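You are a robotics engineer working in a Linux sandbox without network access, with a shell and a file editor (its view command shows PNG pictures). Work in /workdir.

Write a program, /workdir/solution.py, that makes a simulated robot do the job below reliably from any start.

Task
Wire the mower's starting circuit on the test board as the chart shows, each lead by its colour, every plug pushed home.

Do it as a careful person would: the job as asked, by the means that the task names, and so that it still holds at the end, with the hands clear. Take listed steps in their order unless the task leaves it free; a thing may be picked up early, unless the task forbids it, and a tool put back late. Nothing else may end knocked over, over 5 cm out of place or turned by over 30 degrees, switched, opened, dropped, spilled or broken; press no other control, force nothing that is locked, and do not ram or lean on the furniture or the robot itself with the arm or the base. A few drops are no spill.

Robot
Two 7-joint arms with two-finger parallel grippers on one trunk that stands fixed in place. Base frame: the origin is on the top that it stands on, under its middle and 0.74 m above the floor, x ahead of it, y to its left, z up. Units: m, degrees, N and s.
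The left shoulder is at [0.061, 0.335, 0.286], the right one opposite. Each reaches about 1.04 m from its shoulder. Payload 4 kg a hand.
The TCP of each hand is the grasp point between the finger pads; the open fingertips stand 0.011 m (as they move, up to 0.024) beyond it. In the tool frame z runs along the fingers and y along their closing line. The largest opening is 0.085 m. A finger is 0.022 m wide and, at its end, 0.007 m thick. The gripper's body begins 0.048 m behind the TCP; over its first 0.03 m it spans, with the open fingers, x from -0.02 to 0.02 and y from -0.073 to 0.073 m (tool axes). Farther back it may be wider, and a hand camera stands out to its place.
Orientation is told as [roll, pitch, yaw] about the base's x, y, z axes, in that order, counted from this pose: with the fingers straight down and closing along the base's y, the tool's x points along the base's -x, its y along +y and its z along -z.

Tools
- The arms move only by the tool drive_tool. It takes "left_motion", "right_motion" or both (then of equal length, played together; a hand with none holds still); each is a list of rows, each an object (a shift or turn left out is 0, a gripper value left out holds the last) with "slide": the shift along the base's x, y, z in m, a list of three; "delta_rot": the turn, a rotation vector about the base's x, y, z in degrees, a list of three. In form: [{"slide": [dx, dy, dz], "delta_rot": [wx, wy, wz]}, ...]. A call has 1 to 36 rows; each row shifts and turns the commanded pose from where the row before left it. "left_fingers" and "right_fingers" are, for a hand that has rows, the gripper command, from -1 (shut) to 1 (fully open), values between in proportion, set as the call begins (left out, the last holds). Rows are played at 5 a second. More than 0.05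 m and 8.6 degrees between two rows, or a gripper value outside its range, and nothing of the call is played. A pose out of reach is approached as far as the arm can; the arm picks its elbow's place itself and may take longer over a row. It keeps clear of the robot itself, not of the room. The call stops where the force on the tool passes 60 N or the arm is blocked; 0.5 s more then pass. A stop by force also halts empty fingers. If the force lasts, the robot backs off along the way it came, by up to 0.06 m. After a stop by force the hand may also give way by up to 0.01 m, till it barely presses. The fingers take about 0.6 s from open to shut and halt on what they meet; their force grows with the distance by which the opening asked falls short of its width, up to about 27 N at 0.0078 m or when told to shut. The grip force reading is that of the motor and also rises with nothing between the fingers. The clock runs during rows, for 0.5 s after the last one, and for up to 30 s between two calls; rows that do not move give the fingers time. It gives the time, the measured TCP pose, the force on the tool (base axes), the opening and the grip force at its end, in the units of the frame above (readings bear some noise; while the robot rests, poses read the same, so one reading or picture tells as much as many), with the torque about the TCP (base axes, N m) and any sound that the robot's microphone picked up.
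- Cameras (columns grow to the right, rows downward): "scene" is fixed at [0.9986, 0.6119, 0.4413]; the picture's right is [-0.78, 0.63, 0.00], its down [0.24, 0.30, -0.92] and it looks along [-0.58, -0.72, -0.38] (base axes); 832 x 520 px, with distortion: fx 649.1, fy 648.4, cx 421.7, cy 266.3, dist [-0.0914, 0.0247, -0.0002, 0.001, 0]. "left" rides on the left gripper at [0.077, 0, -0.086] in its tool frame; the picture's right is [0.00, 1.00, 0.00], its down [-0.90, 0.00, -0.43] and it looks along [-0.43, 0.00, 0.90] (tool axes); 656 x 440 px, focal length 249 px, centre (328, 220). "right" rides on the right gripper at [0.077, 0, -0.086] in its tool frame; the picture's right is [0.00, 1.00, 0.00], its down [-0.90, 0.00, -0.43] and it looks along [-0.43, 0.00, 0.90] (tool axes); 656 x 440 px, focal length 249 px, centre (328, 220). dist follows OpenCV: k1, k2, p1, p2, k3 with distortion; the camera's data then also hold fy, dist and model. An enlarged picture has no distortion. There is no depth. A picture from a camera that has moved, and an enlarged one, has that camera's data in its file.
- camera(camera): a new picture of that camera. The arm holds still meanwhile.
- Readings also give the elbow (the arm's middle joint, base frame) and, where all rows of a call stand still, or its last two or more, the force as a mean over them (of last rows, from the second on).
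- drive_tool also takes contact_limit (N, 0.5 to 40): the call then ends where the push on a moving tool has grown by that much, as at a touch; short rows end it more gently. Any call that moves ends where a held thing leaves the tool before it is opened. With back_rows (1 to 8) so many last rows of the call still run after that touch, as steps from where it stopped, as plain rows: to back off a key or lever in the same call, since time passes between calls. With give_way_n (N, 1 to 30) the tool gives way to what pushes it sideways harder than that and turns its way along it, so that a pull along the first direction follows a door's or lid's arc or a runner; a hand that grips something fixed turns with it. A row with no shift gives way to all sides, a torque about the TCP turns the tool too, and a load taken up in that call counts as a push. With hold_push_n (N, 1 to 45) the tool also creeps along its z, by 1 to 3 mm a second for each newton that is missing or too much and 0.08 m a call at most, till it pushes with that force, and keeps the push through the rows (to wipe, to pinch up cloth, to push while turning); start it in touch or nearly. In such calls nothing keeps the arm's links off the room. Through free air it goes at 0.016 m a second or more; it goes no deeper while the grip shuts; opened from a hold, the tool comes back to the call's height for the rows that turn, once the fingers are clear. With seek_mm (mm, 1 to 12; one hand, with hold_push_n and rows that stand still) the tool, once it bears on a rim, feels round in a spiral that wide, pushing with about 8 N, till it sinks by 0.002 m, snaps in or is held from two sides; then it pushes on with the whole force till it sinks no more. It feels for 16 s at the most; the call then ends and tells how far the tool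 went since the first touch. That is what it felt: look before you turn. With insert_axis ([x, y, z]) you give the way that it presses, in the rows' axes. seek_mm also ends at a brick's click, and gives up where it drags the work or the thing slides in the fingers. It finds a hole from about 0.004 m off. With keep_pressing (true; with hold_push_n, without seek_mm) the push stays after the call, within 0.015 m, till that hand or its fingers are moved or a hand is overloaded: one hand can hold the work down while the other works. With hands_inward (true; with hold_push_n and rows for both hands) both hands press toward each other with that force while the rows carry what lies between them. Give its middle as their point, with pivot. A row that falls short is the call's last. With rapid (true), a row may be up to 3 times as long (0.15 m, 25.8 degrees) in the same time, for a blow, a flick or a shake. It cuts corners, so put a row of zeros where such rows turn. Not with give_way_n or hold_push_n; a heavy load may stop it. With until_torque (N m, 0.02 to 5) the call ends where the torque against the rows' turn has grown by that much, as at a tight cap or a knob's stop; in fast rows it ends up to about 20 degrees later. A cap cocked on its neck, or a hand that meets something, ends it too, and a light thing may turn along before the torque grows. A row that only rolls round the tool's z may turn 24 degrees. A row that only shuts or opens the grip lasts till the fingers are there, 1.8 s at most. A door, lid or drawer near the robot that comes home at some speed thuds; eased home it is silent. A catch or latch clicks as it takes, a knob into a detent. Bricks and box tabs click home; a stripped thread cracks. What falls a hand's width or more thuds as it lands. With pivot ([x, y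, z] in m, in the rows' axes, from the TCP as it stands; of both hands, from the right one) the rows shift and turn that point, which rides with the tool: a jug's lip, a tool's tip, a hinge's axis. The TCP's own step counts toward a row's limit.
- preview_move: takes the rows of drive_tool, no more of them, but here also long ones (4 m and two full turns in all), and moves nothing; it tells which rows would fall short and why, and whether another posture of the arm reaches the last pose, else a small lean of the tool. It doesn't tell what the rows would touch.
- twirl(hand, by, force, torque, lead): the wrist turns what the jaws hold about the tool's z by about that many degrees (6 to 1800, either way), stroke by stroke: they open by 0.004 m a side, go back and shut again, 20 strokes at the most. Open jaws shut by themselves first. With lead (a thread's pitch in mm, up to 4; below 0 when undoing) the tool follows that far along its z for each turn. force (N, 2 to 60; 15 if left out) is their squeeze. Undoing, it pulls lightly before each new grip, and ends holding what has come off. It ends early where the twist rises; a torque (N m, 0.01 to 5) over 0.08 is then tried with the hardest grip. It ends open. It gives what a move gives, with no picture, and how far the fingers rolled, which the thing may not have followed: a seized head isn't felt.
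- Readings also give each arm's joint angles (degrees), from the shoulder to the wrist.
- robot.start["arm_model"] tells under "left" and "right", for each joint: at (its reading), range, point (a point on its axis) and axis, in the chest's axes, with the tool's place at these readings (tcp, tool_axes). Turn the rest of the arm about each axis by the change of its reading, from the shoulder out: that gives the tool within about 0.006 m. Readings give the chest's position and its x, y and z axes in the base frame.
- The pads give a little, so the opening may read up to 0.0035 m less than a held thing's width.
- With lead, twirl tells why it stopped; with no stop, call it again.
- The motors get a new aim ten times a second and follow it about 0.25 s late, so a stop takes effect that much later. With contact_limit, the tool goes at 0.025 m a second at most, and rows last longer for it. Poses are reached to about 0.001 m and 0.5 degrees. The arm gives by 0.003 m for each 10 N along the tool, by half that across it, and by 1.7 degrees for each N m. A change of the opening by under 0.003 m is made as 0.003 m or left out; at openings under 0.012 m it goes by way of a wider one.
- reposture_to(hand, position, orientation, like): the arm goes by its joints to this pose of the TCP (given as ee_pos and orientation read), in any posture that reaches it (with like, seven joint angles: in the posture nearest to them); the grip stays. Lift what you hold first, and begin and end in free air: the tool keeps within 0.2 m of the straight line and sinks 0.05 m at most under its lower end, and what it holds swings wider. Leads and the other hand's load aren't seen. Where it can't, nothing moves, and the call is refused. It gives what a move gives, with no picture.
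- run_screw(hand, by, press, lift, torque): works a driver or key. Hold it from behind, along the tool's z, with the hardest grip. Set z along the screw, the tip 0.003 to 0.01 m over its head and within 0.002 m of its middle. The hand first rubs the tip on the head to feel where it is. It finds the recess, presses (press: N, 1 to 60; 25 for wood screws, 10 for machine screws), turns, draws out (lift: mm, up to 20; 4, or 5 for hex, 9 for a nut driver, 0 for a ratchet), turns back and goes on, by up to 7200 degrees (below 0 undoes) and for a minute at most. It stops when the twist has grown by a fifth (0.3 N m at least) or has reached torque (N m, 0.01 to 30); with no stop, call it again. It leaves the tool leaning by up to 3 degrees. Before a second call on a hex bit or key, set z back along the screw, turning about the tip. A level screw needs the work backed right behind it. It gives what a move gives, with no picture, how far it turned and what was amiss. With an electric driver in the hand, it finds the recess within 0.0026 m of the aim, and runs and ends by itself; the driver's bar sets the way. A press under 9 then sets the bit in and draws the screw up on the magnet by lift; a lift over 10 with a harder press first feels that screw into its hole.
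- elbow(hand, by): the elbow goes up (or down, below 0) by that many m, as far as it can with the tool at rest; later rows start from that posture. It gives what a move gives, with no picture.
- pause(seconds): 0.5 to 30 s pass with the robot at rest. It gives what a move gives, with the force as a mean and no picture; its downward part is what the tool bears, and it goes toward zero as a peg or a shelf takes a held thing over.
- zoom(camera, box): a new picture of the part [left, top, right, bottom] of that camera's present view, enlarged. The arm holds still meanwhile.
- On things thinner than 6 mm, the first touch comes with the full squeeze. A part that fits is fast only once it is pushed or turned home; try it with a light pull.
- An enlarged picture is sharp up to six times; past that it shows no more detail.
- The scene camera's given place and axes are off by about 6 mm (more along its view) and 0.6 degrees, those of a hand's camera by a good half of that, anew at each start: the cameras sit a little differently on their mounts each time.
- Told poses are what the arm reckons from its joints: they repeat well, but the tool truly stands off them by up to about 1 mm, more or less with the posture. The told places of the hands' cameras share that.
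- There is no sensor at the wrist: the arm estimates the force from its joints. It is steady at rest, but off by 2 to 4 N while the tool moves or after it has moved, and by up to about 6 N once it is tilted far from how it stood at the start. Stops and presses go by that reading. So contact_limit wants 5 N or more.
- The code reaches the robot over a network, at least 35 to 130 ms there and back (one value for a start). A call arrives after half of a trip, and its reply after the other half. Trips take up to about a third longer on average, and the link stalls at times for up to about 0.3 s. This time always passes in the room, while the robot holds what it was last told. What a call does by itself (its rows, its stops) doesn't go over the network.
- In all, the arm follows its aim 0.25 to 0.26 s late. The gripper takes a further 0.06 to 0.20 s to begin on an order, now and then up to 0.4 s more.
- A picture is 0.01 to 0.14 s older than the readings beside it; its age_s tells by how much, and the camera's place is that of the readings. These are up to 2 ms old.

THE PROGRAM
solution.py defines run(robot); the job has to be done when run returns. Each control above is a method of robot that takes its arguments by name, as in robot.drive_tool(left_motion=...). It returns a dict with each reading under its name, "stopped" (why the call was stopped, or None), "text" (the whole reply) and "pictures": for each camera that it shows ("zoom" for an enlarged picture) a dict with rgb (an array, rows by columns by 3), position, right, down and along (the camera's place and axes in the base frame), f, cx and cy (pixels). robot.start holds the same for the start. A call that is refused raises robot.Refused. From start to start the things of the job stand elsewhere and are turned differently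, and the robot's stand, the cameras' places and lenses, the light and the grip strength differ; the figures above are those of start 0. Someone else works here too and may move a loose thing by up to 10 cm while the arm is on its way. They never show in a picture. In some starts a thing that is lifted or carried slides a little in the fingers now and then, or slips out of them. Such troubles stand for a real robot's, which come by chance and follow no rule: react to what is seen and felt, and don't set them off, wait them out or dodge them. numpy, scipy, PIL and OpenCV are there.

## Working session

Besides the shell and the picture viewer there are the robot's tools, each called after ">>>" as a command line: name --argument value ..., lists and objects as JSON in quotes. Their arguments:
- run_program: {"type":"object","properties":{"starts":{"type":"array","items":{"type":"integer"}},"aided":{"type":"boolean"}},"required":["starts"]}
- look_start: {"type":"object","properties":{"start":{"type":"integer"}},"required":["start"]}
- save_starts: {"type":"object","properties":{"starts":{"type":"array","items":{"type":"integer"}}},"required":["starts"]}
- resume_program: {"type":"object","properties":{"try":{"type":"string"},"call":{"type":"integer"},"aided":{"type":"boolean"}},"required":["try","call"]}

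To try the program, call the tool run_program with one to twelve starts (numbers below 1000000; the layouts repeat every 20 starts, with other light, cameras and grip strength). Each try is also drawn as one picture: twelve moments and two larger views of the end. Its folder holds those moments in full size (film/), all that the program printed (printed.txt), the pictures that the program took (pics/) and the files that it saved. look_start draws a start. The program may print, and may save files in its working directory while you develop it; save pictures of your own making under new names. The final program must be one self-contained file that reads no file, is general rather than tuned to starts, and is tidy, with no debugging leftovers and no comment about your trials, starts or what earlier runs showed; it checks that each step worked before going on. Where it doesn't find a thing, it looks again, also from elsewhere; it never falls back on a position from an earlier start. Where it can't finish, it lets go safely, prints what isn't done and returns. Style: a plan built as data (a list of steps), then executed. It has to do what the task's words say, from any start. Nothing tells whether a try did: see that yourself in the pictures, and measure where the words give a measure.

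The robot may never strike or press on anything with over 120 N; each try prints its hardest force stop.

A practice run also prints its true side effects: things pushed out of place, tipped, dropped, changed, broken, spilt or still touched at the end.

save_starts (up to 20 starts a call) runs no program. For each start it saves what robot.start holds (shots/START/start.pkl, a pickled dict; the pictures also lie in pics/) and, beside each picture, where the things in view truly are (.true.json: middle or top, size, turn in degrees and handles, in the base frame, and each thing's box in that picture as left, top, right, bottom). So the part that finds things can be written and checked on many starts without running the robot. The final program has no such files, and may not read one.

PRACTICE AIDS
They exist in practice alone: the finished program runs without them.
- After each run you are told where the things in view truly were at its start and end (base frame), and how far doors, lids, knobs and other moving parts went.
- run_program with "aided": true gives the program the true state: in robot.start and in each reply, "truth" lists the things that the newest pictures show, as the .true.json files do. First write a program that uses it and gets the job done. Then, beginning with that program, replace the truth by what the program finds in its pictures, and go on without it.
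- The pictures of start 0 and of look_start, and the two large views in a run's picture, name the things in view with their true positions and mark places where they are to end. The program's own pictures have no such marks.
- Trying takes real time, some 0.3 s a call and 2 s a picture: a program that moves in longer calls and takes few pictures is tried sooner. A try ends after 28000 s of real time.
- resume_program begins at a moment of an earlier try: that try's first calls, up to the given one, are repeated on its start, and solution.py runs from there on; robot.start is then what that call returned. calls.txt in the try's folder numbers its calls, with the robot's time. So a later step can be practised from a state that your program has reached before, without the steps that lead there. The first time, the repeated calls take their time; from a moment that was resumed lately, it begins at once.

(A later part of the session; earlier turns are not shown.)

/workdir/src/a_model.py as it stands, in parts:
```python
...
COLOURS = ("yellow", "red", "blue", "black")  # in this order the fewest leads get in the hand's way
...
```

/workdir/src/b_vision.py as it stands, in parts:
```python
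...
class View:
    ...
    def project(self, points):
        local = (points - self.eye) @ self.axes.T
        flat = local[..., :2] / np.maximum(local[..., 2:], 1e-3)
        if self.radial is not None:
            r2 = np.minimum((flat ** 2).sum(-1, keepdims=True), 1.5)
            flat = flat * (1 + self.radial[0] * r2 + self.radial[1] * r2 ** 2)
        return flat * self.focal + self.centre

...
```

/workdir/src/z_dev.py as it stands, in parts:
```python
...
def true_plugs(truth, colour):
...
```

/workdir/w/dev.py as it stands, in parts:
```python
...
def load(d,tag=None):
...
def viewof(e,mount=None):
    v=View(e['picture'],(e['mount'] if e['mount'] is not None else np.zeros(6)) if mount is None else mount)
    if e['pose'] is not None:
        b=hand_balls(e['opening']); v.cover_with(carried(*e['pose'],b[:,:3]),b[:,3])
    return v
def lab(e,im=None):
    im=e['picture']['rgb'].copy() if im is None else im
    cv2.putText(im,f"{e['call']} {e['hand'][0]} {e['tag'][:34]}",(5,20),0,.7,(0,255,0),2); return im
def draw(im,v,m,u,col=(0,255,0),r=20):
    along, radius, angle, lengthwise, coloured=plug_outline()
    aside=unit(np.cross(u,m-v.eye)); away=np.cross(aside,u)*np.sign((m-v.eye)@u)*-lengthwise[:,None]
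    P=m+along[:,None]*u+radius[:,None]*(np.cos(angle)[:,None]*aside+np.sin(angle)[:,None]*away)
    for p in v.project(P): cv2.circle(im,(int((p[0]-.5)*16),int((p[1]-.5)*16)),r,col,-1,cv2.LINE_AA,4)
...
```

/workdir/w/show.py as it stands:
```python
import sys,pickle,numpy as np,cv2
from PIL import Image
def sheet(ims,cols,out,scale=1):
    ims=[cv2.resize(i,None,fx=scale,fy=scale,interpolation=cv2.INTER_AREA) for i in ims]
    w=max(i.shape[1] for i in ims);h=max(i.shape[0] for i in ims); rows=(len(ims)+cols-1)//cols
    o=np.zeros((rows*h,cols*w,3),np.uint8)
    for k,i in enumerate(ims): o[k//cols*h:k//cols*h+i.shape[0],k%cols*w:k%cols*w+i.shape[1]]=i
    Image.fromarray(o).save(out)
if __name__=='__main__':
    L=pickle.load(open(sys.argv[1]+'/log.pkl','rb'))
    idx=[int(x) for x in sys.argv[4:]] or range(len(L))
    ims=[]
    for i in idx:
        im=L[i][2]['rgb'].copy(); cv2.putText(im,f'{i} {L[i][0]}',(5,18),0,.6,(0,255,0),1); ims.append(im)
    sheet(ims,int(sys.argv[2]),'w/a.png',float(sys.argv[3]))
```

```bash
cd /workdir && cut -c1-230 runs/014_start0/notes.txt | sed -n '/survey the table/,$p' | head -120
```

```text
[43 t95] == survey the table
[51 t106] found yellow [(0.52, [0.036, 0.423, 0.006], 7), (0.51, [0.042, 0.376, 0.006], 7), (0.26, [-0.129, 0.51, 0.006], -84)]
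[51 t106] found red []
[51 t106] found blue [(0.62, [0.021, 0.289, 0.006], -7), (0.57, [0.016, 0.242, 0.006], -8)]
[51 t106] found black []
[59 t126] found yellow []
[59 t126] found red [(0.62, [0.11, -0.378, 0.006], 25), (0.61, [0.13, -0.421, 0.006], 25)]
[59 t126] found blue [(0.25, [-0.035, -0.449, 0.006], -146)]
[59 t126] found black [(0.39, [0.126, -0.257, 0.006], -10), (0.37, [0.119, -0.304, 0.006], -8)]
[59 t126] took 50 s real
[59 t126] == wire the yellow lead
[65 t146] found yellow [(0.53, [0.042, 0.376, 0.006], 6), (0.5, [0.035, 0.423, 0.006], 5), (0.3, [-0.033, 0.499, 0.006], 3)]
[65 t146] options [(inf, inf, None, None), (5.6, 2.1, 'right', None), (inf, inf, None, None), (5.8, 1.9, 'right', None)]
[65 t146] move right solenoid COIL None [ 0.4543  0.2768  0.0061  6.3829  0.1609 40.    ] [  0.3563  -0.0462   0.087  -15.      90.      40.    ]
[71 t164] close [(0.58, array([ 0.0006, -0.0022, -0.0001])), (0.19, array([ 0.0062, -0.0018, -0.0003]))]
[73 t165]    lying 0.62 err(along,y,w) [ 0.7  0.9 -0.1] tilt 87.9 true tilt 90 yaw 98.0 z 0.006
[76 t171]    gripped 0.62 err(along,y,w) [ 0.7  0.2 -0.1] tilt 87.9 true tilt 90 yaw 98.0 z 0.006
[78 t172]    prior 0.62 err(along,y,w) [0.6 0.6 0.1] tilt 87.8 true tilt 90 yaw 98.0 z 0.046
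[78 t172]    in hand 0.47 err(along,y,w) [0.5 0.9 0.1] tilt 87.6 true tilt 90 yaw 98.0 z 0.046
[78 t172] to socket 1.85 [  0.3563  -0.0462   0.087  -15.      90.      40.4273]
[86 t183]    prior 0.47 err(along,y,w) [-0.   0.2  0.1] tilt 0.9 true tilt 4 yaw 78.0 z 0.125
[86 t183]    in hand 0.42 err(along,y,w) [0.1 0.2 0.1] tilt 1.3 true tilt 4 yaw 78.0 z 0.125
[88 t184] shift mm [-0.1436 -0.1541 -0.1993]
[90 t188] peck [0. 0.] depth 0.0003276 [ 0.3 -1.8 -0.9]
[93 t192] peck [0.0018 0.    ] depth 0.0002195 [-0.2  0.2  0.8]
[96 t197] peck [-0.0018  0.    ] depth 0.004508 [-1.1 -1.9  5.5]
[98 t200] push 0.009537 [-0.5 -4.8 16.1] None
[99 t202] push 0.009837 [ 0.5 -5.8 18.5] None
[100 t202] push 0.0103 [ 0.4 -6.2 20.3] None
[101 t204] push 0.0104 [ 0.4 -6.3 20.8] None
[102 t204] push 0.01106 [ 1.2 -7.5 22.1] None
[106 t210] seated 0.6463 [-0.      0.0002  0.0039]
[106 t210]    seated 0 err(along,y,w) [ 4.   0.1 -0.4] tilt 0.0 true tilt 1 yaw 79.0 z 0.087
[114 t225] found yellow [(0.59, [-0.027, 0.312, 0.006], 58), (0.34, [-0.032, 0.499, 0.006], 3)]
[114 t225] options [(6.9, 1.7, 'left', None), (6.9, 1.8, 'right', None)]
[114 t225] move left switch START None [ 0.3856  0.213   0.006  64.5706 -0.6243 40.    ] [ 0.4662 -0.1879  0.067  45.     90.     40.    ]
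[119 t243] close [(0.59, array([-0.0001, -0.0001, -0.0001])), (0.37, array([ 0.0004,  0.0002, -0.0003])), (0.22, array([-0.0051, -0.0117, -0.    ]))]
[121 t244]    lying 0.59 err(along,y,w) [ 0.8 -0.5  2.1] tilt 84.5 true tilt 85 yaw 159.0 z 0.007
[124 t249]    gripped 0.59 err(along,y,w) [ 0.9 -0.2  2.1] tilt 84.5 true tilt 85 yaw 159.0 z 0.007
[126 t251]    prior 0.59 err(along,y,w) [ 0.4 -0.4  2. ] tilt 84.4 true tilt 85 yaw 161.0 z 0.047
[126 t251]    in hand 0.47 err(along,y,w) [ 0.5 -0.7  2.3] tilt 82.8 true tilt 85 yaw 161.0 z 0.047
[126 t251] to socket 1.048 [ 0.4662 -0.1879  0.067  45.     90.     41.6704]
[134 t262]    prior 0.47 err(along,y,w) [ 0.8 -0.5  2.2] tilt 0.1 true tilt 4 yaw -163.0 z 0.104
[134 t262]    in hand 0.48 err(along,y,w) [ 1.1 -1.1  1.2] tilt 3.9 true tilt 4 yaw -163.0 z 0.104
[136 t263] shift mm [-0.4396  0.3525 -0.2038]
[138 t268] peck [0. 0.] depth 0.001476 [1.6 0.3 0. ]
[141 t273] peck [0.0018 0.    ] depth 0.001176 [-0.9  0.1  2.3]
[144 t278] peck [-0.0018  0.    ] depth 0.004361 [-0.5 -0.7  1.4]
[146 t281] push 0.009992 [-0.4  1.4  8.4] None
[147 t282] push 0.01019 [0.8 2.5 9.7] None
[148 t283] push 0.01026 [ 0.4  3.4 11.2] None
[149 t284] push 0.01032 [ 0.2  4.  12.6] None
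[150 t285] push 0.01042 [ 0.3  5.3 14.2] None
[154 t290] seated 0.6593 [-0.0009  0.0005  0.0048]
[154 t290]    seated 0 err(along,y,w) [ 5.   0.1 -0.2] tilt 0.0 true tilt 1 yaw -163.0 z 0.068
[155 t292] took 229 s real
[155 t292] == wire the red lead
[162 t304] found red [(0.62, [0.128, -0.422, 0.006], 26), (0.61, [0.108, -0.378, 0.006], 26)]
[162 t304] options [(inf, inf, None, None), (5.7, 1.9, 'right', None), (inf, inf, None, None), (5.7, 2.4, 'right', None)]
[162 t304] move right battery + None [ 0.5219 -0.4771  0.006  26.268   1.3654 40.    ] [ 0.3613 -0.201   0.113  45.     90.     40.    ]
[167 t317] close [(0.66, array([0.0011, 0.0002, 0.    ])), (0.24, array([-0.0108, -0.0056, -0.    ])), (0.1, array([0.0101, 0.005 , 0.    ]))]
[169 t318]    lying 0.59 err(along,y,w) [ 0.3  0.3 -0.3] tilt 83.4 true tilt 90 yaw 115.0 z 0.006
[172 t324]    gripped 0.59 err(along,y,w) [ 0.3  1.1 -0.3] tilt 83.4 true tilt 90 yaw 115.0 z 0.006
[174 t325]    prior 0.59 err(along,y,w) [-0.4 -0.7  0.3] tilt 83.4 true tilt 90 yaw 115.0 z 0.046
[174 t325]    in hand 0.4 err(along,y,w) [-0.3 -0.3  0.8] tilt 82.7 true tilt 90 yaw 115.0 z 0.046
[174 t325] to socket 2.088 [ 0.3613 -0.201   0.113  45.     90.     40.7712]
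[182 t338]    prior 0.4 err(along,y,w) [-0.1  0.4  0.4] tilt 0.3 true tilt 7 yaw 121.0 z 0.149
[182 t338]    in hand 0.41 err(along,y,w) [0.  0.7 1.2] tilt 0.5 true tilt 7 yaw 121.0 z 0.149
[184 t339] shift mm [ 0.1502 -0.3017 -0.2814]
[186 t343] peck [0. 0.] depth 0.0001748 [-1.2 -0.9  0.3]
[189 t348] peck [0.0018 0.    ] depth 0.0003844 [-0.1  0.7  0.5]
[192 t352] peck [-0.0018  0.    ] depth 0.0005844 [-1.2 -0.6  0.9]
[195 t356] peck [0.0036 0.    ] depth 0.0006125 [-0.2  0.2  3.1]
[198 t362] peck [-0.0036  0.    ] depth 0.004069 [-0.6 -0.4  3. ]
[200 t365] push 0.00803 [ 0.5  3.5 20.5] None
[201 t366] push 0.00953 [ 0.  3. 22.] None
[202 t367] push 0.01137 [ 1.9  2.5 20.3] None
[203 t368] push 0.01221 [ 1.5  5.1 20.9] None
[204 t369] push 0.01381 [ 1.5  5.  21.1] None
[208 t374] seated 0.5956 [-0.0003 -0.0005  0.0067]
[208 t374]    seated 0 err(along,y,w) [ 7.   0.3 -1.6] tilt 0.0 true tilt 3 yaw 121.0 z 0.116
[212 t382] found red [(0.52, [0.037, -0.317, 0.006], -42)]
[212 t382] options [(6.6, 1.2, 'left', None), (8.9, 3.6, 'right', None)]
[212 t382] move left solenoid IN None [  0.4509  -0.416    0.006  -41.5115  -1.2893  45.    ] [ 0.3562 -0.0002  0.087   0.     90.     45.    ]
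[220 t402] close [(0.68, array([ 0.0011,  0.0007, -0.0001])), (0.14, array([ 0.0078, -0.005 , -0.0002]))]
[222 t403]    lying 0.64 err(along,y,w) [-0.5  0.1 -1. ] tilt 87.9 true tilt 90 yaw 50.0 z 0.006
[225 t409]    gripped 0.64 err(along,y,w) [-0.5 -0.1 -1. ] tilt 87.9 true tilt 90 yaw 50.0 z 0.006
[227 t411]    prior 0.64 err(along,y,w) [-1.   0.1 -0.7] tilt 87.9 true tilt 90 yaw 48.0 z 0.046
[227 t411]    in hand 0.55 err(along,y,w) [-0.7 -0.   0.1] tilt 86.5 true tilt 90 yaw 48.0 z 0.046
[227 t411] to socket 1.343 [ 0.3562 -0.0002  0.087   0.     90.     46.3012]
[235 t422]    prior 0.55 err(along,y,w) [-0.   0.3  1.3] tilt 0.1 true tilt 9 yaw 16.0 z 0.123
[235 t422]    in hand 0.46 err(along,y,w) [ 1.2 -0.6  0.8] tilt 1.5 true tilt 9 yaw 16.0 z 0.123
[237 t424] shift mm [-0.489   0.7774 -0.4399]
[239 t428] peck [0. 0.] depth 0.0009537 [-1.4 -0.3  1.3]
[242 t432] peck [0.0018 0.    ] depth 0.000742 [-0.8 -0.3  1.8]
[245 t437] peck [-0.0018  0.    ] depth 0.0008909 [-0.2  0.   1.2]
[248 t442] peck [0.0036 0.    ] depth 0.0006897 [-0.1  0.   2.6]
[251 t447] peck [-0.0036  0.    ] depth 0.00224 [-0.6 -0.4 -0.5]
[254 t453] peck [0.0009 0.0018] depth 0.0006909 [-0.4  1.8  0.4]
[257 t458] peck [ 0.0009 -0.0018] depth 0.0006404 [ 0.7 -1.   1.8]
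[260 t462] peck [-0.0009  0.0018] depth 0.0005909 [-0.4 -0.1  1.6]
[263 t467] peck [-0.0009 -0.0018] depth 0.0005897 [-0.1  0.3  1.9]
[266 t472] peck [0.0054 0.    ] depth 0.0004768 [-0.6  1.2  1.8]
[269 t478] peck [-0.0054  0.    ] depth 0.003326 [-0.4  0.9  4.7]
[272 t483] peck [0.0027 0.0018] depth 0.0006131 [ 1.3 -0.9  1.8]
[275 t488] peck [ 0.0027 -0.0018] depth 0.0008131 [0.4 0.1 2.2]
[278 t492] peck [-0.0027  0.0018] depth 0.0007615 [1.  0.1 1.5]
[281 t498] peck [-0.0027 -0.0018] depth 0.0006131 [-1.7 -1.4 -0.1]
[282 t499] TROUBLE the hole of solenoid IN wasn't found
[291 t514] found red []
[297 t518] found red []
[301 t526] found red []
[307 t530] found red [(0.53, [-0.067, -0.103, 0.104], 6), (0.29, [-0.181, -0.111, 0.006], -10), (0.29, [-0.061, 0.076, 0.078], 40), (0.25, [-0.196, -0.108, 0.006], 3)]
[307 t530] options [(inf, inf, None, None), (inf, inf, None, None), (8.4, 3.8, 'left', 'left')]
[307 t530] move left solenoid IN left [ 0.3462 -0.2018  0.1042  5.9562 -1.3353 20.    ] [   0.2639   -0.4295    0.006  -100.        0.       20.    ]
[314 t553] close [(0.39, array([ 0.0086,  0.0071, -0.0002]))]
[316 t555]    lying 0.29 err(along,y,w) [-8.6 -4.1  9.5] tilt 81.0 true tilt 5 yaw 83.0 z 0.116
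[319 t560]    gripped 0.29 err(along,y,w) [-7.2 -0.5 10.4] tilt 80.5 true tilt 5 yaw 83.0 z 0.116
[321 t562]    prior 0.29 err(along,y,w) [-5.4 -0.2 10.6] tilt 80.8 true tilt 2 yaw 83.0 z 0.152
[321 t562]    in hand 0.24 err(along,y,w) [-7.8 -0.5 10.8] tilt 80.3 true tilt 2 yaw 83.0 z 0.152
```

View /workdir/runs/014_start0/film.png

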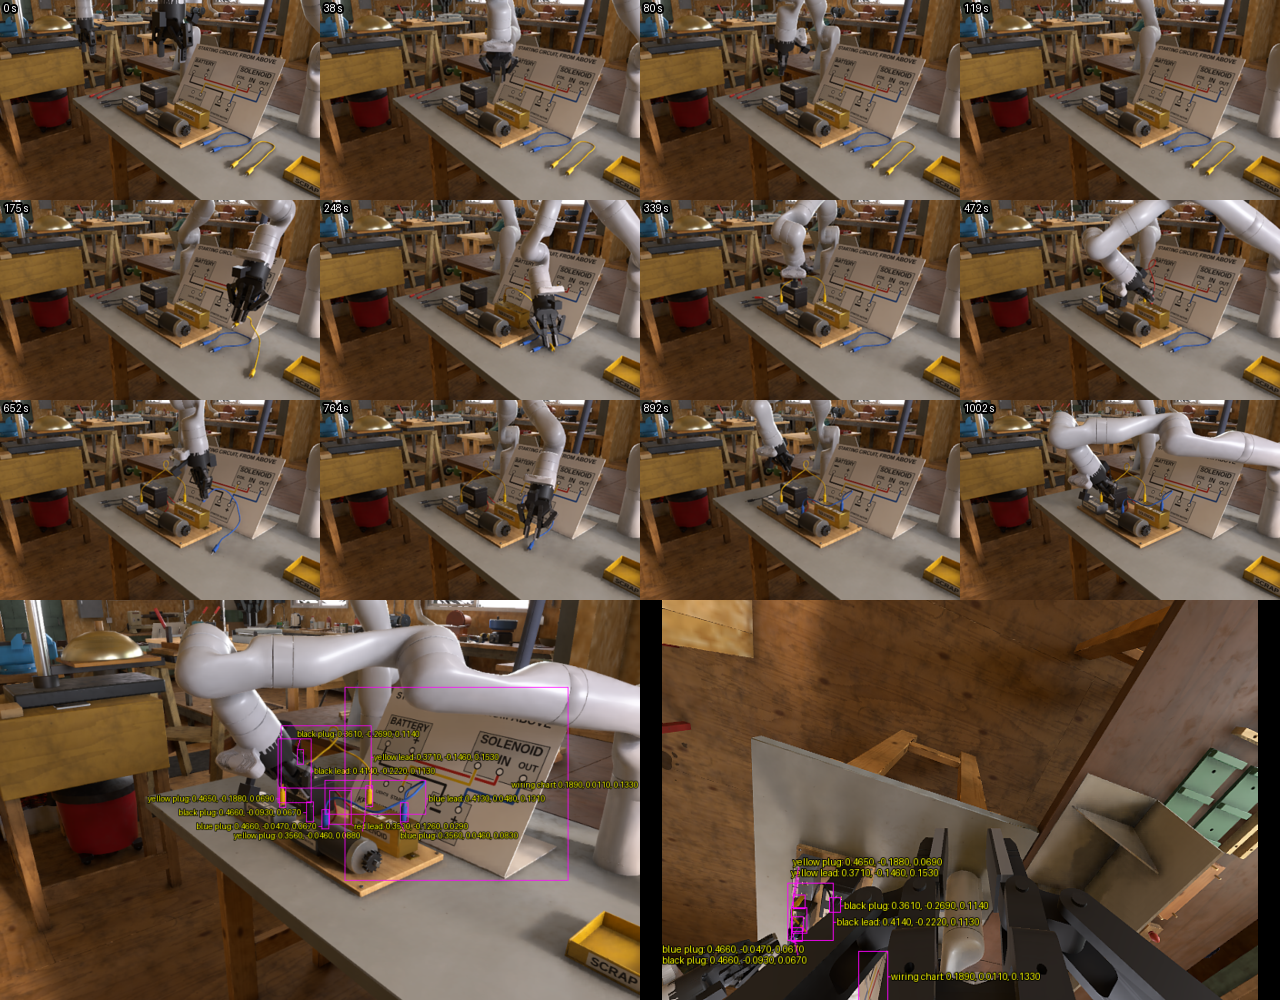

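```bash
cd /workdir && for s in 0 14; do echo start $s; grep -E "push|seated 0 |lying|in hand" runs/014_start$s/notes.txt | cut -c1-120 | awk -v s=$s 's==14 || NR>42' | grep -v "in hand" ; done | head -90; grep -E "^(9[5-9]|10[0-5]) " runs/014_start0/moves.txt | cut -c1-200
```

```text
start 0
[422 t756]    lying 0.6 err(along,y,w) [1.  1.6 0.8] tilt 77.5 true tilt 78 yaw 126.0 z 0.008
[444 t801]    lying 0.56 err(along,y,w) [0.7 0.6 1.5] tilt 78.5 true tilt 78 yaw 128.0 z 0.008
[475 t847] push 0.009691 [-1.2 -3.3 12.6] None
[476 t848] push 0.009891 [-0.5 -4.2 13.4] None
[477 t849] push 0.01019 [-0.5 -4.4 15. ] None
[478 t850] push 0.01055 [-0.1 -5.8 17.2] None
[479 t851] push 0.01075 [-0.2 -6.  18.8] None
[483 t856]    seated 0 err(along,y,w) [ 4.   0.1 -0.1] tilt 0.0 true tilt 1 yaw 92.0 z 0.067
[494 t874]    lying 0.54 err(along,y,w) [0.8 1.  0.9] tilt 87.8 true tilt 90 yaw 81.0 z 0.006
[519 t912] push 0.01082 [ 0.5  2.  12.5] None
[520 t913] push 0.01122 [ 1.4  3.6 15.1] None
[521 t914] push 0.01132 [ 1.4  3.6 16.1] None
[522 t915] push 0.01158 [ 1.4  3.7 18.1] None
[523 t916] push 0.01238 [ 2.7  3.6 19.5] None
[527 t921]    seated 0 err(along,y,w) [ 5.   0.1 -0.4] tilt 0.0 true tilt 1 yaw 114.0 z 0.114
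[542 t952]    lying 0.51 err(along,y,w) [ 0.7 -0.4  2.4] tilt 89.2 true tilt 90 yaw 76.0 z 0.006
[567 t991] push 0.01022 [-0.9  1.3  9.3] None
[568 t992] push 0.01042 [ 0.8  0.3 10.2] None
[569 t993] push 0.01096 [ 1.3  1.1 11.6] None
[570 t994] push 0.01126 [ 1.2  1.5 13.1] None
[571 t995] push 0.01162 [ 0.9  1.8 14.7] None
[575 t1000]    seated 0 err(along,y,w) [ 4.   0.1 -0.1] tilt 0.0 true tilt 0 yaw 30.0 z 0.067
start 14
[70 t154]    lying 0.57 err(along,y,w) [ 1.4 -0.6 -0. ] tilt 88.2 true tilt 90 yaw 112.0 z 0.006
[89 t179] push 0.009168 [-1.3  1.9  9.6] None
[90 t180] push 0.009568 [-0.7  3.4 10.9] None
[91 t181] push 0.00963 [-0.6  4.7 12.1] None
[92 t182] push 0.009593 [-0.6  5.4 13.3] None
[93 t183] push 0.009755 [-0.7  6.7 15.2] None
[97 t188]    seated 0 err(along,y,w) [5.  0.5 0.2] tilt 0.0 true tilt 0 yaw 132.0 z 0.088
[112 t216]    lying 0.56 err(along,y,w) [-0.7  0.  -0.1] tilt 89.5 true tilt 90 yaw 137.0 z 0.006
[146 t262] push 0.01075 [-1.4  3.6 10.1] None
[147 t263] push 0.01121 [-0.4  4.  12.1] None
[148 t264] push 0.01507 [-1.2  5.9  9.2] snap
[152 t269]    seated 0 err(along,y,w) [0.  0.2 0.6] tilt 0.0 true tilt 1 yaw 107.0 z 0.063
[163 t289]    lying 0.62 err(along,y,w) [0.3 0.9 0.4] tilt 87.8 true tilt 90 yaw 77.0 z 0.006
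[188 t324] push 0.01418 [ 2.7 -2.  13.1] snap
[192 t328]    seated 0 err(along,y,w) [ 0.   0.4 -0.6] tilt 0.0 true tilt 2 yaw 107.0 z 0.109
[203 t348]    lying 0.59 err(along,y,w) [-0.   1.6  0.1] tilt 84.4 true tilt 87 yaw 26.0 z 0.007
[295 t492]    lying 0.29 err(along,y,w) [-3.6 -1.8  4. ] tilt 88.8 true tilt 0 yaw 106.0 z 0.109
[342 t581]    lying 0.56 err(along,y,w) [ 0.3  0.4 -0.1] tilt 88.4 true tilt 90 yaw 166.0 z 0.006
[380 t656]    lying 0.29 err(along,y,w) [-69.1  61.4 -33. ] tilt 77.8 true tilt 46 yaw 76.0 z 0.03
[412 t726]    lying 0.46 err(along,y,w) [-0.7  0.3 -0.7] tilt 87.2 true tilt 90 yaw 89.0 z 0.006
[437 t761] push 0.01045 [ 2.3  3.2 14.1] None
[438 t762] push 0.01061 [ 3.4  3.9 16.5] None
[439 t763] push 0.01077 [ 4.   4.5 19.5] None
[440 t764] push 0.01136 [ 4.8  4.  24.6] None
[441 t765] push 0.01146 [ 4.9  4.4 25.7] None
[445 t770]    seated 0 err(along,y,w) [ 4.  -0.   0.4] tilt 0.0 true tilt 1 yaw 117.0 z 0.113
[456 t793]    lying 0.48 err(along,y,w) [0.3 0.4 1. ] tilt 88.3 true tilt 90 yaw 77.0 z 0.006
[481 t831] push 0.01332 [-0.6  0.9  8.6] snap
[485 t835]    seated 0 err(along,y,w) [ 1.   0.4 -1. ] tilt 0.0 true tilt 1 yaw 0.0 z 0.064
95 t194.2 drive right [0.3752, -0.0509, 0.1169] [1.3, -50.3, 164.0] F[3.6, 0.7, 0.6] op 0.0119 26.8 q[21.4, 56.3, -0.9, 74.4, -26.5, 92.9, -28.1]   {"right joints allow a turn about the tool's z of": 
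96 t197.2 drive right [0.3747, -0.0511, 0.1097] [1.3, -50.6, 164.0] F[2.5, -1.2, 6.1] op 0.0119 27.0 q[21.3, 57.1, -0.9, 74.3, -26.6, 92.5, -27.8]   {"right joints allow a turn about the tool's z of":
97 t198.8 drive right [0.3751, -0.0512, 0.106] [1.3, -50.8, 164.1] F[1.9, -3.2, 10.2] op 0.0119 26.7 q[21.2, 57.7, -1.0, 74.1, -26.6, 92.4, -27.6]   {"right joints allow a turn about the tool's z of":
98 t200.4 drive right [0.3753, -0.0508, 0.1046] [1.0, -50.8, 164.3] F[3.1, -4.1, 16.7] op 0.0119 26.5 q[21.1, 57.8, -1.0, 74.1, -26.6, 92.2, -27.4]   {"right joints allow a turn about the tool's z of"
99 t201.5 drive right [0.3753, -0.0507, 0.1043] [1.0, -50.8, 164.3] F[4.1, -5.1, 19.1] op 0.0119 27.0 q[21.2, 57.9, -1.0, 74.1, -26.6, 92.2, -27.4]   {"right joints allow a turn about the tool's z of"
100 t202.5 drive right [0.3751, -0.0508, 0.1038] [1.0, -50.9, 164.3] F[4.0, -5.5, 20.9] op 0.0119 27.1 q[21.1, 58.0, -1.1, 74.0, -26.6, 92.2, -27.3]   {"right joints allow a turn about the tool's z of
101 t203.5 drive right [0.3751, -0.0508, 0.1037] [1.0, -50.9, 164.3] F[4.0, -5.6, 21.4] op 0.0119 26.9 q[21.1, 58.0, -1.1, 74.0, -26.6, 92.3, -27.3]   {"right joints allow a turn about the tool's z of
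102 t204.5 drive right [0.3753, -0.0504, 0.103] [1.0, -51.0, 164.3] F[4.8, -6.8, 22.7] op 0.0119 26.6 q[21.2, 58.1, -1.1, 74.0, -26.6, 92.2, -27.4]   {"right joints allow a turn about the tool's z of"
103 t205.7 drive right [0.3752, -0.0505, 0.1029] [1.0, -50.8, 164.2] F[3.3, -3.7, 13.7] op 0.0119 26.6 q[21.2, 58.0, -1.1, 74.2, -26.6, 92.0, -27.4]   {"right joints allow a turn about the tool's z of
104 t208.0 drive right [0.3755, -0.0507, 0.103] [1.0, -51.0, 164.2] F[2.4, -2.0, 0.6] op 0.0215 0.1 q[21.1, 58.1, -1.1, 74.1, -26.7, 92.2, -27.4]   {"right joints allow a turn about the tool's z of": 
105 t209.8 drive right [0.4004, -0.0571, 0.1349] [1.3, -50.4, 163.9] F[2.3, -1.0, 0.2] op 0.0215 0.0 q[20.0, 57.2, -0.7, 68.1, -26.0, 98.4, -29.5]   {"right joints allow a turn about the tool's z of":
```

```bash
cd /workdir && python3 w/dev.py runs/014_start0 3 1 78 86 174 182 227 235 && grep -n "in hand" runs/014_start0/notes.txt | cut -c1-130 | tail -9
```

```text
168:[362 t655]    in hand 0.43 err(along,y,w) [ 0.7  0.8 -0.1] tilt 0.6 true tilt 3 yaw 57.0 z 0.125
184:[390 t698]    in hand 0.39 err(along,y,w) [ 1.7  0.7 -2.4] tilt 80.3 true tilt 72 yaw 133.0 z 0.049
187:[398 t707]    in hand 0.42 err(along,y,w) [ 0.4  0.7 -1.6] tilt 89.6 true tilt 81 yaw 159.0 z 0.045
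203:[449 t808]    in hand 0.46 err(along,y,w) [1.1 0.7 2.4] tilt 78.1 true tilt 79 yaw 130.0 z 0.048
206:[457 t819]    in hand 0.48 err(along,y,w) [0.6 0.7 2.8] tilt 2.2 true tilt 5 yaw 92.0 z 0.104
229:[499 t881]    in hand 0.35 err(along,y,w) [-0.1 -0.2  0. ] tilt 86.5 true tilt 90 yaw 69.0 z 0.045
232:[507 t893]    in hand 0.31 err(along,y,w) [ 2.9 -0.8  1. ] tilt 1.3 true tilt 6 yaw 115.0 z 0.151
251:[547 t960]    in hand 0.5 err(along,y,w) [ 0.8 -0.4  2.3] tilt 89.1 true tilt 92 yaw 76.0 z 0.045
254:[555 t971]    in hand 0.52 err(along,y,w) [ 1.2 -1.1  2.3] tilt 0.8 true tilt 2 yaw 30.0 z 0.105
```

View /workdir/w/a.png

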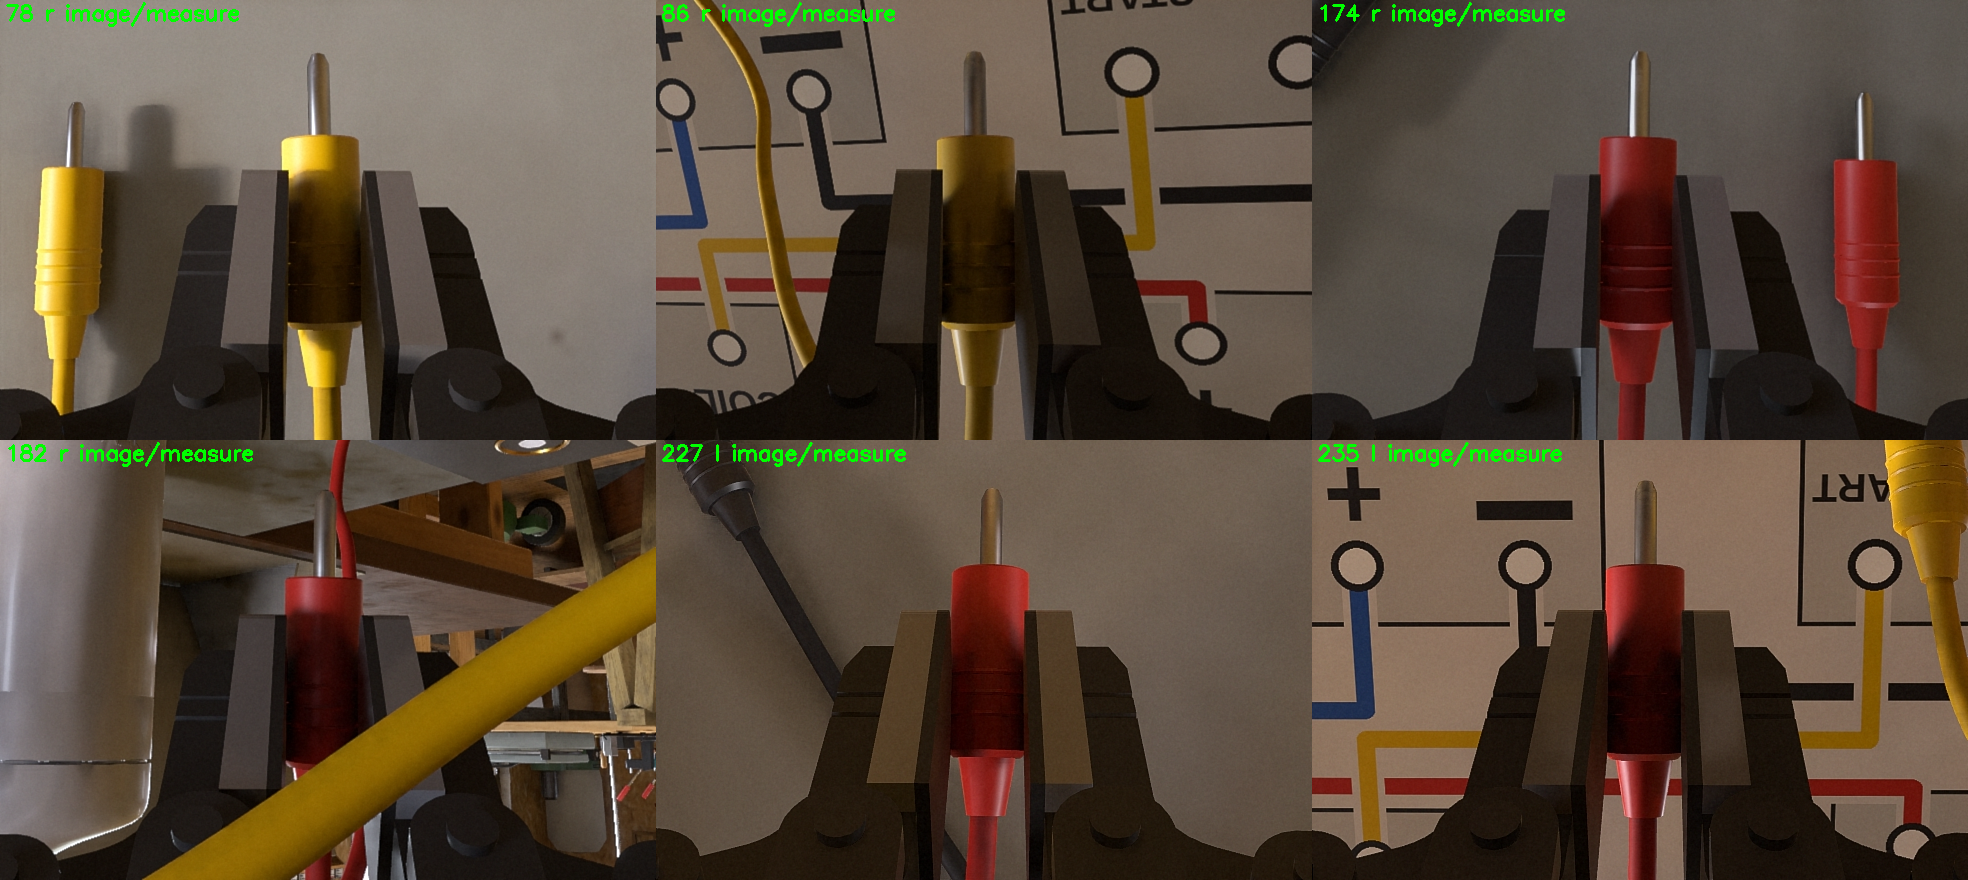

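```bash
cd /workdir && cat > w/t7.py <<'EOF'
from dev import *
ims=[]
L=[e for e in load('/workdir/runs/014_start0') if 'take' in e['tag'] and 'measure' not in e['tag']]
print([e['call'] for e in L])
for e in L:
    if e['call'] not in (71,73,167,169,420,422): continue
    v=viewof(e); im=e['picture']['rgb'].copy()
    T=[t for c in COLOURS for t in true_plugs(e['truth'],c)]
    c,u,t=min(T,key=lambda t:np.linalg.norm(v.project(t[0])-v.size/2))
    if t['tilt']!=90: u=u*[1,1,-1]
    draw(im,v,c-.004*u,u,r=28); im[...,2]=np.maximum(im[...,2],(v.cover*70).astype(np.uint8)); ims.append(lab(e,im))
sheet(ims[::2]+ims[1::2],3,'/workdir/w/a.png',1)
EOF
python3 w/t7.py
```

```text
[71, 73, 119, 121, 167, 169, 220, 222, 314, 316, 347, 349, 383, 385, 420, 422, 442, 444, 492, 494, 540, 542]
```

View /workdir/w/a.png

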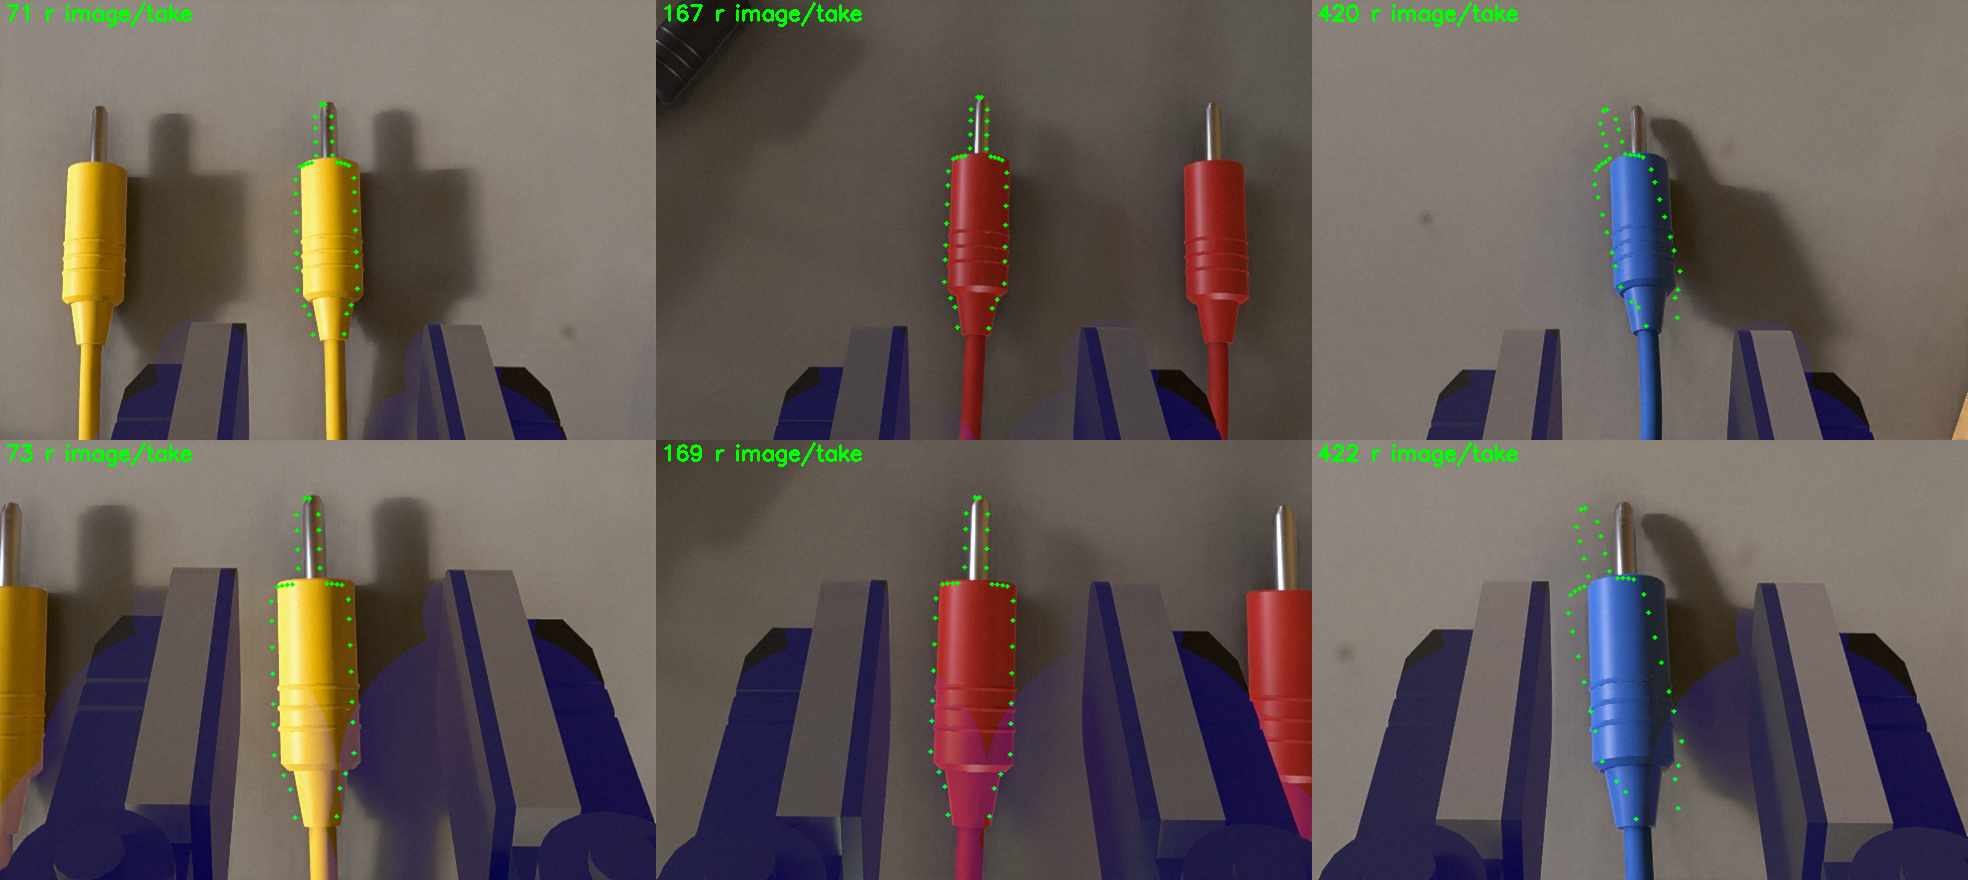

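```bash
cd /workdir && for s in 0 14; do sed -n '/wire the blue/,/wire the black/p' runs/014_start$s/notes.txt | grep -vE "peck|push|prior|gripped|shift" | cut -c1-190 | tail -22; done; grep -E "^(39[89]|40[0-5]) " runs/014_start0/moves.txt | cut -c1-125
```

```text
[390 t698]    in hand 0.39 err(along,y,w) [ 1.7  0.7 -2.4] tilt 80.3 true tilt 72 yaw 133.0 z 0.049
[390 t698] to spot 2.061 right [ 0.4725  0.201   0.006  60.      0.      4.6117]
[398 t707]    in hand 0.42 err(along,y,w) [ 0.4  0.7 -1.6] tilt 89.6 true tilt 81 yaw 159.0 z 0.045
[403 t717] TROUBLE the fingers shut to 0.0000 m, which isn't a plug alone
[413 t736] found blue [(0.58, [0.042, 0.282, 0.006], 22), (0.56, [-0.063, 0.143, 0.078], 26), (0.41, [-0.028, 0.148, 0.078], -98)]
[413 t736] options [(8.6, 5.2, 'left', None), (4.8, 1.4, 'right', None)]
[413 t736] move right motor + None [ 0.4543  0.1828  0.006  22.0136  1.6235 40.    ] [  0.466   -0.0471   0.067  -45.      90.      40.    ]
[420 t754] close [(0.55, array([ 0.0013, -0.0017,  0.    ]))]
[422 t756]    lying 0.6 err(along,y,w) [1.  1.6 0.8] tilt 77.5 true tilt 78 yaw 126.0 z 0.008
[426 t763] TROUBLE its plug slipped out of the fingers
[435 t781] found blue [(0.56, [0.025, 0.267, 0.006], 28), (0.28, [-0.034, 0.151, 0.078], 75)]
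[435 t781] options [(inf, inf, None, None), (4.7, 1.5, 'right', None)]
[435 t781] move right motor + None [ 0.4371  0.1676  0.006  28.1402  1.0238 40.    ] [  0.466   -0.0471   0.067  -45.      90.      40.    ]
[442 t800] close [(0.53, array([-0.0003, -0.0005, -0.    ])), (0.13, array([ 0.0078,  0.0028, -0.0001]))]
[444 t801]    lying 0.56 err(along,y,w) [0.7 0.6 1.5] tilt 78.5 true tilt 78 yaw 128.0 z 0.008
[449 t808]    in hand 0.46 err(along,y,w) [1.1 0.7 2.4] tilt 78.1 true tilt 79 yaw 130.0 z 0.048
[449 t808] to socket 1.589 [  0.466   -0.0471   0.067  -45.      90.      40.4588]
[457 t819]    in hand 0.48 err(along,y,w) [0.6 0.7 2.8] tilt 2.2 true tilt 5 yaw 92.0 z 0.104
[483 t856] seated 0.6516 [-0.0001  0.0001  0.0037]
[483 t856]    seated 0 err(along,y,w) [ 4.   0.1 -0.1] tilt 0.0 true tilt 1 yaw 92.0 z 0.067
[484 t858] took 244 s real
[484 t858] == wire the black lead
[342 t581]    lying 0.56 err(along,y,w) [ 0.3  0.4 -0.1] tilt 88.4 true tilt 90 yaw 166.0 z 0.006
[347 t588]    in hand 0.41 err(along,y,w) [0.7 0.4 0.7] tilt 89.5 true tilt 90 yaw 165.0 z 0.047
[347 t588] to spot 1.911 left [ 0.3631 -0.1996  0.006  40.      0.      1.0724]
[355 t599]    in hand 0.41 err(along,y,w) [-0.  -0.1  1. ] tilt 88.8 true tilt 89 yaw 131.0 z 0.046
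[360 t609] TROUBLE the fingers shut to 0.0034 m, which isn't a plug alone
[371 t629] found blue [(0.35, [-0.031, 0.143, 0.078], -81), (0.33, [-0.031, 0.1, 0.078], -84), (0.32, [-0.01, 0.092, 0.018], -42)]
[371 t629] options [(inf, inf, None, None), (8.3, 7.3, 'right', None), (inf, inf, None, None), (inf, inf, None, None), (6.9, 4.4, 'left', 'left'), (7.4, 4.6, 'left', 'left')]
[371 t629] move left solenoid OUT left [  0.1824  -0.357    0.0779 -94.7697  -0.5452  45.    ] [ 0.3031 -0.1696  0.006   0.      0.     45.    ]
[378 t654] close [(0.37, array([-0.0035,  0.0031, -0.    ])), (0.14, array([ 0.0138,  0.0067, -0.0598]))]
[380 t656]    lying 0.29 err(along,y,w) [-69.1  61.4 -33. ] tilt 77.8 true tilt 46 yaw 76.0 z 0.03
[383 t662] TROUBLE the fingers shut to 0.0000 m, which isn't a plug alone
[390 t671] found blue [(0.34, [-0.034, 0.146, 0.078], -76), (0.3, [-0.035, 0.056, 0.078], -84), (0.29, [-0.033, 0.104, 0.078], 97)]
[390 t671] options [(inf, inf, None, None), (inf, inf, None, None), (inf, inf, None, None), (inf, inf, None, None), (8.1, 5.6, 'right', 'right'), (inf, inf, None, None)]
[390 t671] move right solenoid OUT right [  0.1788  -0.3537   0.078  -68.6652   0.1127 -40.    ] [  0.3929  -0.4096   0.006  -80.       0.     -40.    ]
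[397 t695] close [(0.16, array([ 0.0032, -0.0048,  0.    ]))]
[397 t695] TROUBLE its plug isn't where it was seen
[402 t700] found blue [(0.34, [0.014, 0.104, 0.018], -65), (0.3, [-0.033, 0.049, 0.078], -87)]
[402 t700] options [(inf, inf, None, None), (inf, inf, None, None), (inf, inf, None, None), (inf, inf, None, None), (inf, inf, None, None), (inf, inf, None, None)]
[402 t700] TROUBLE no way was found to handle its plug
[402 t700] TROUBLE no way was found to handle its plug
[402 t700] took 242 s real
[402 t700] == wire the black lead
399 t708.1 drive right [0.4715, 0.2009, 0.0374] [0.2, 4.8, -119.5] F[-0.2, -0.6, 1.6] op 0.0116 26.8 q[51.7, 60.8, -0.3, 56.8
400 t710.4 drive right [0.4731, 0.2015, 0.0282] [0.3, 5.5, -119.0] F[0.5, 0.7, 5.0] op 0.0116 27.1 q[51.6, 61.2, -0.5, 57.8, 
401 t712.2 drive right [0.4725, 0.2007, 0.0258] [0.3, 5.4, -119.0] F[0.7, -0.3, 0.3] op 0.0168 0.1 q[51.5, 61.3, -0.5, 58.0, 
402 t715.7 drive right [0.4654, 0.1892, 0.0267] [-0.3, 44.7, -119.3] F[3.9, 1.9, 0.7] op 0.0168 0.1 q[36.6, 54.4, -16.1, 106.
403 t717.1 drive right [0.4664, 0.1902, 0.0291] [-0.2, 45.0, -119.3] F[2.4, 2.1, 6.1] op 0.0 16.4 q[36.6, 54.2, -16.2, 106.2,
404 t718.7 drive right [0.4657, 0.1888, 0.0262] [-0.2, 45.0, -119.3] F[2.5, 1.3, 2.1] op 0.0221 0.0 q[36.5, 54.5, -16.2, 106.
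405 t720.5 drive right [0.4534, 0.1674, 0.066] [-0.2, 45.0, -119.3] F[2.9, 3.1, 0.2] op 0.0221 0.2 q[34.7, 48.0, -17.3, 111.7
```

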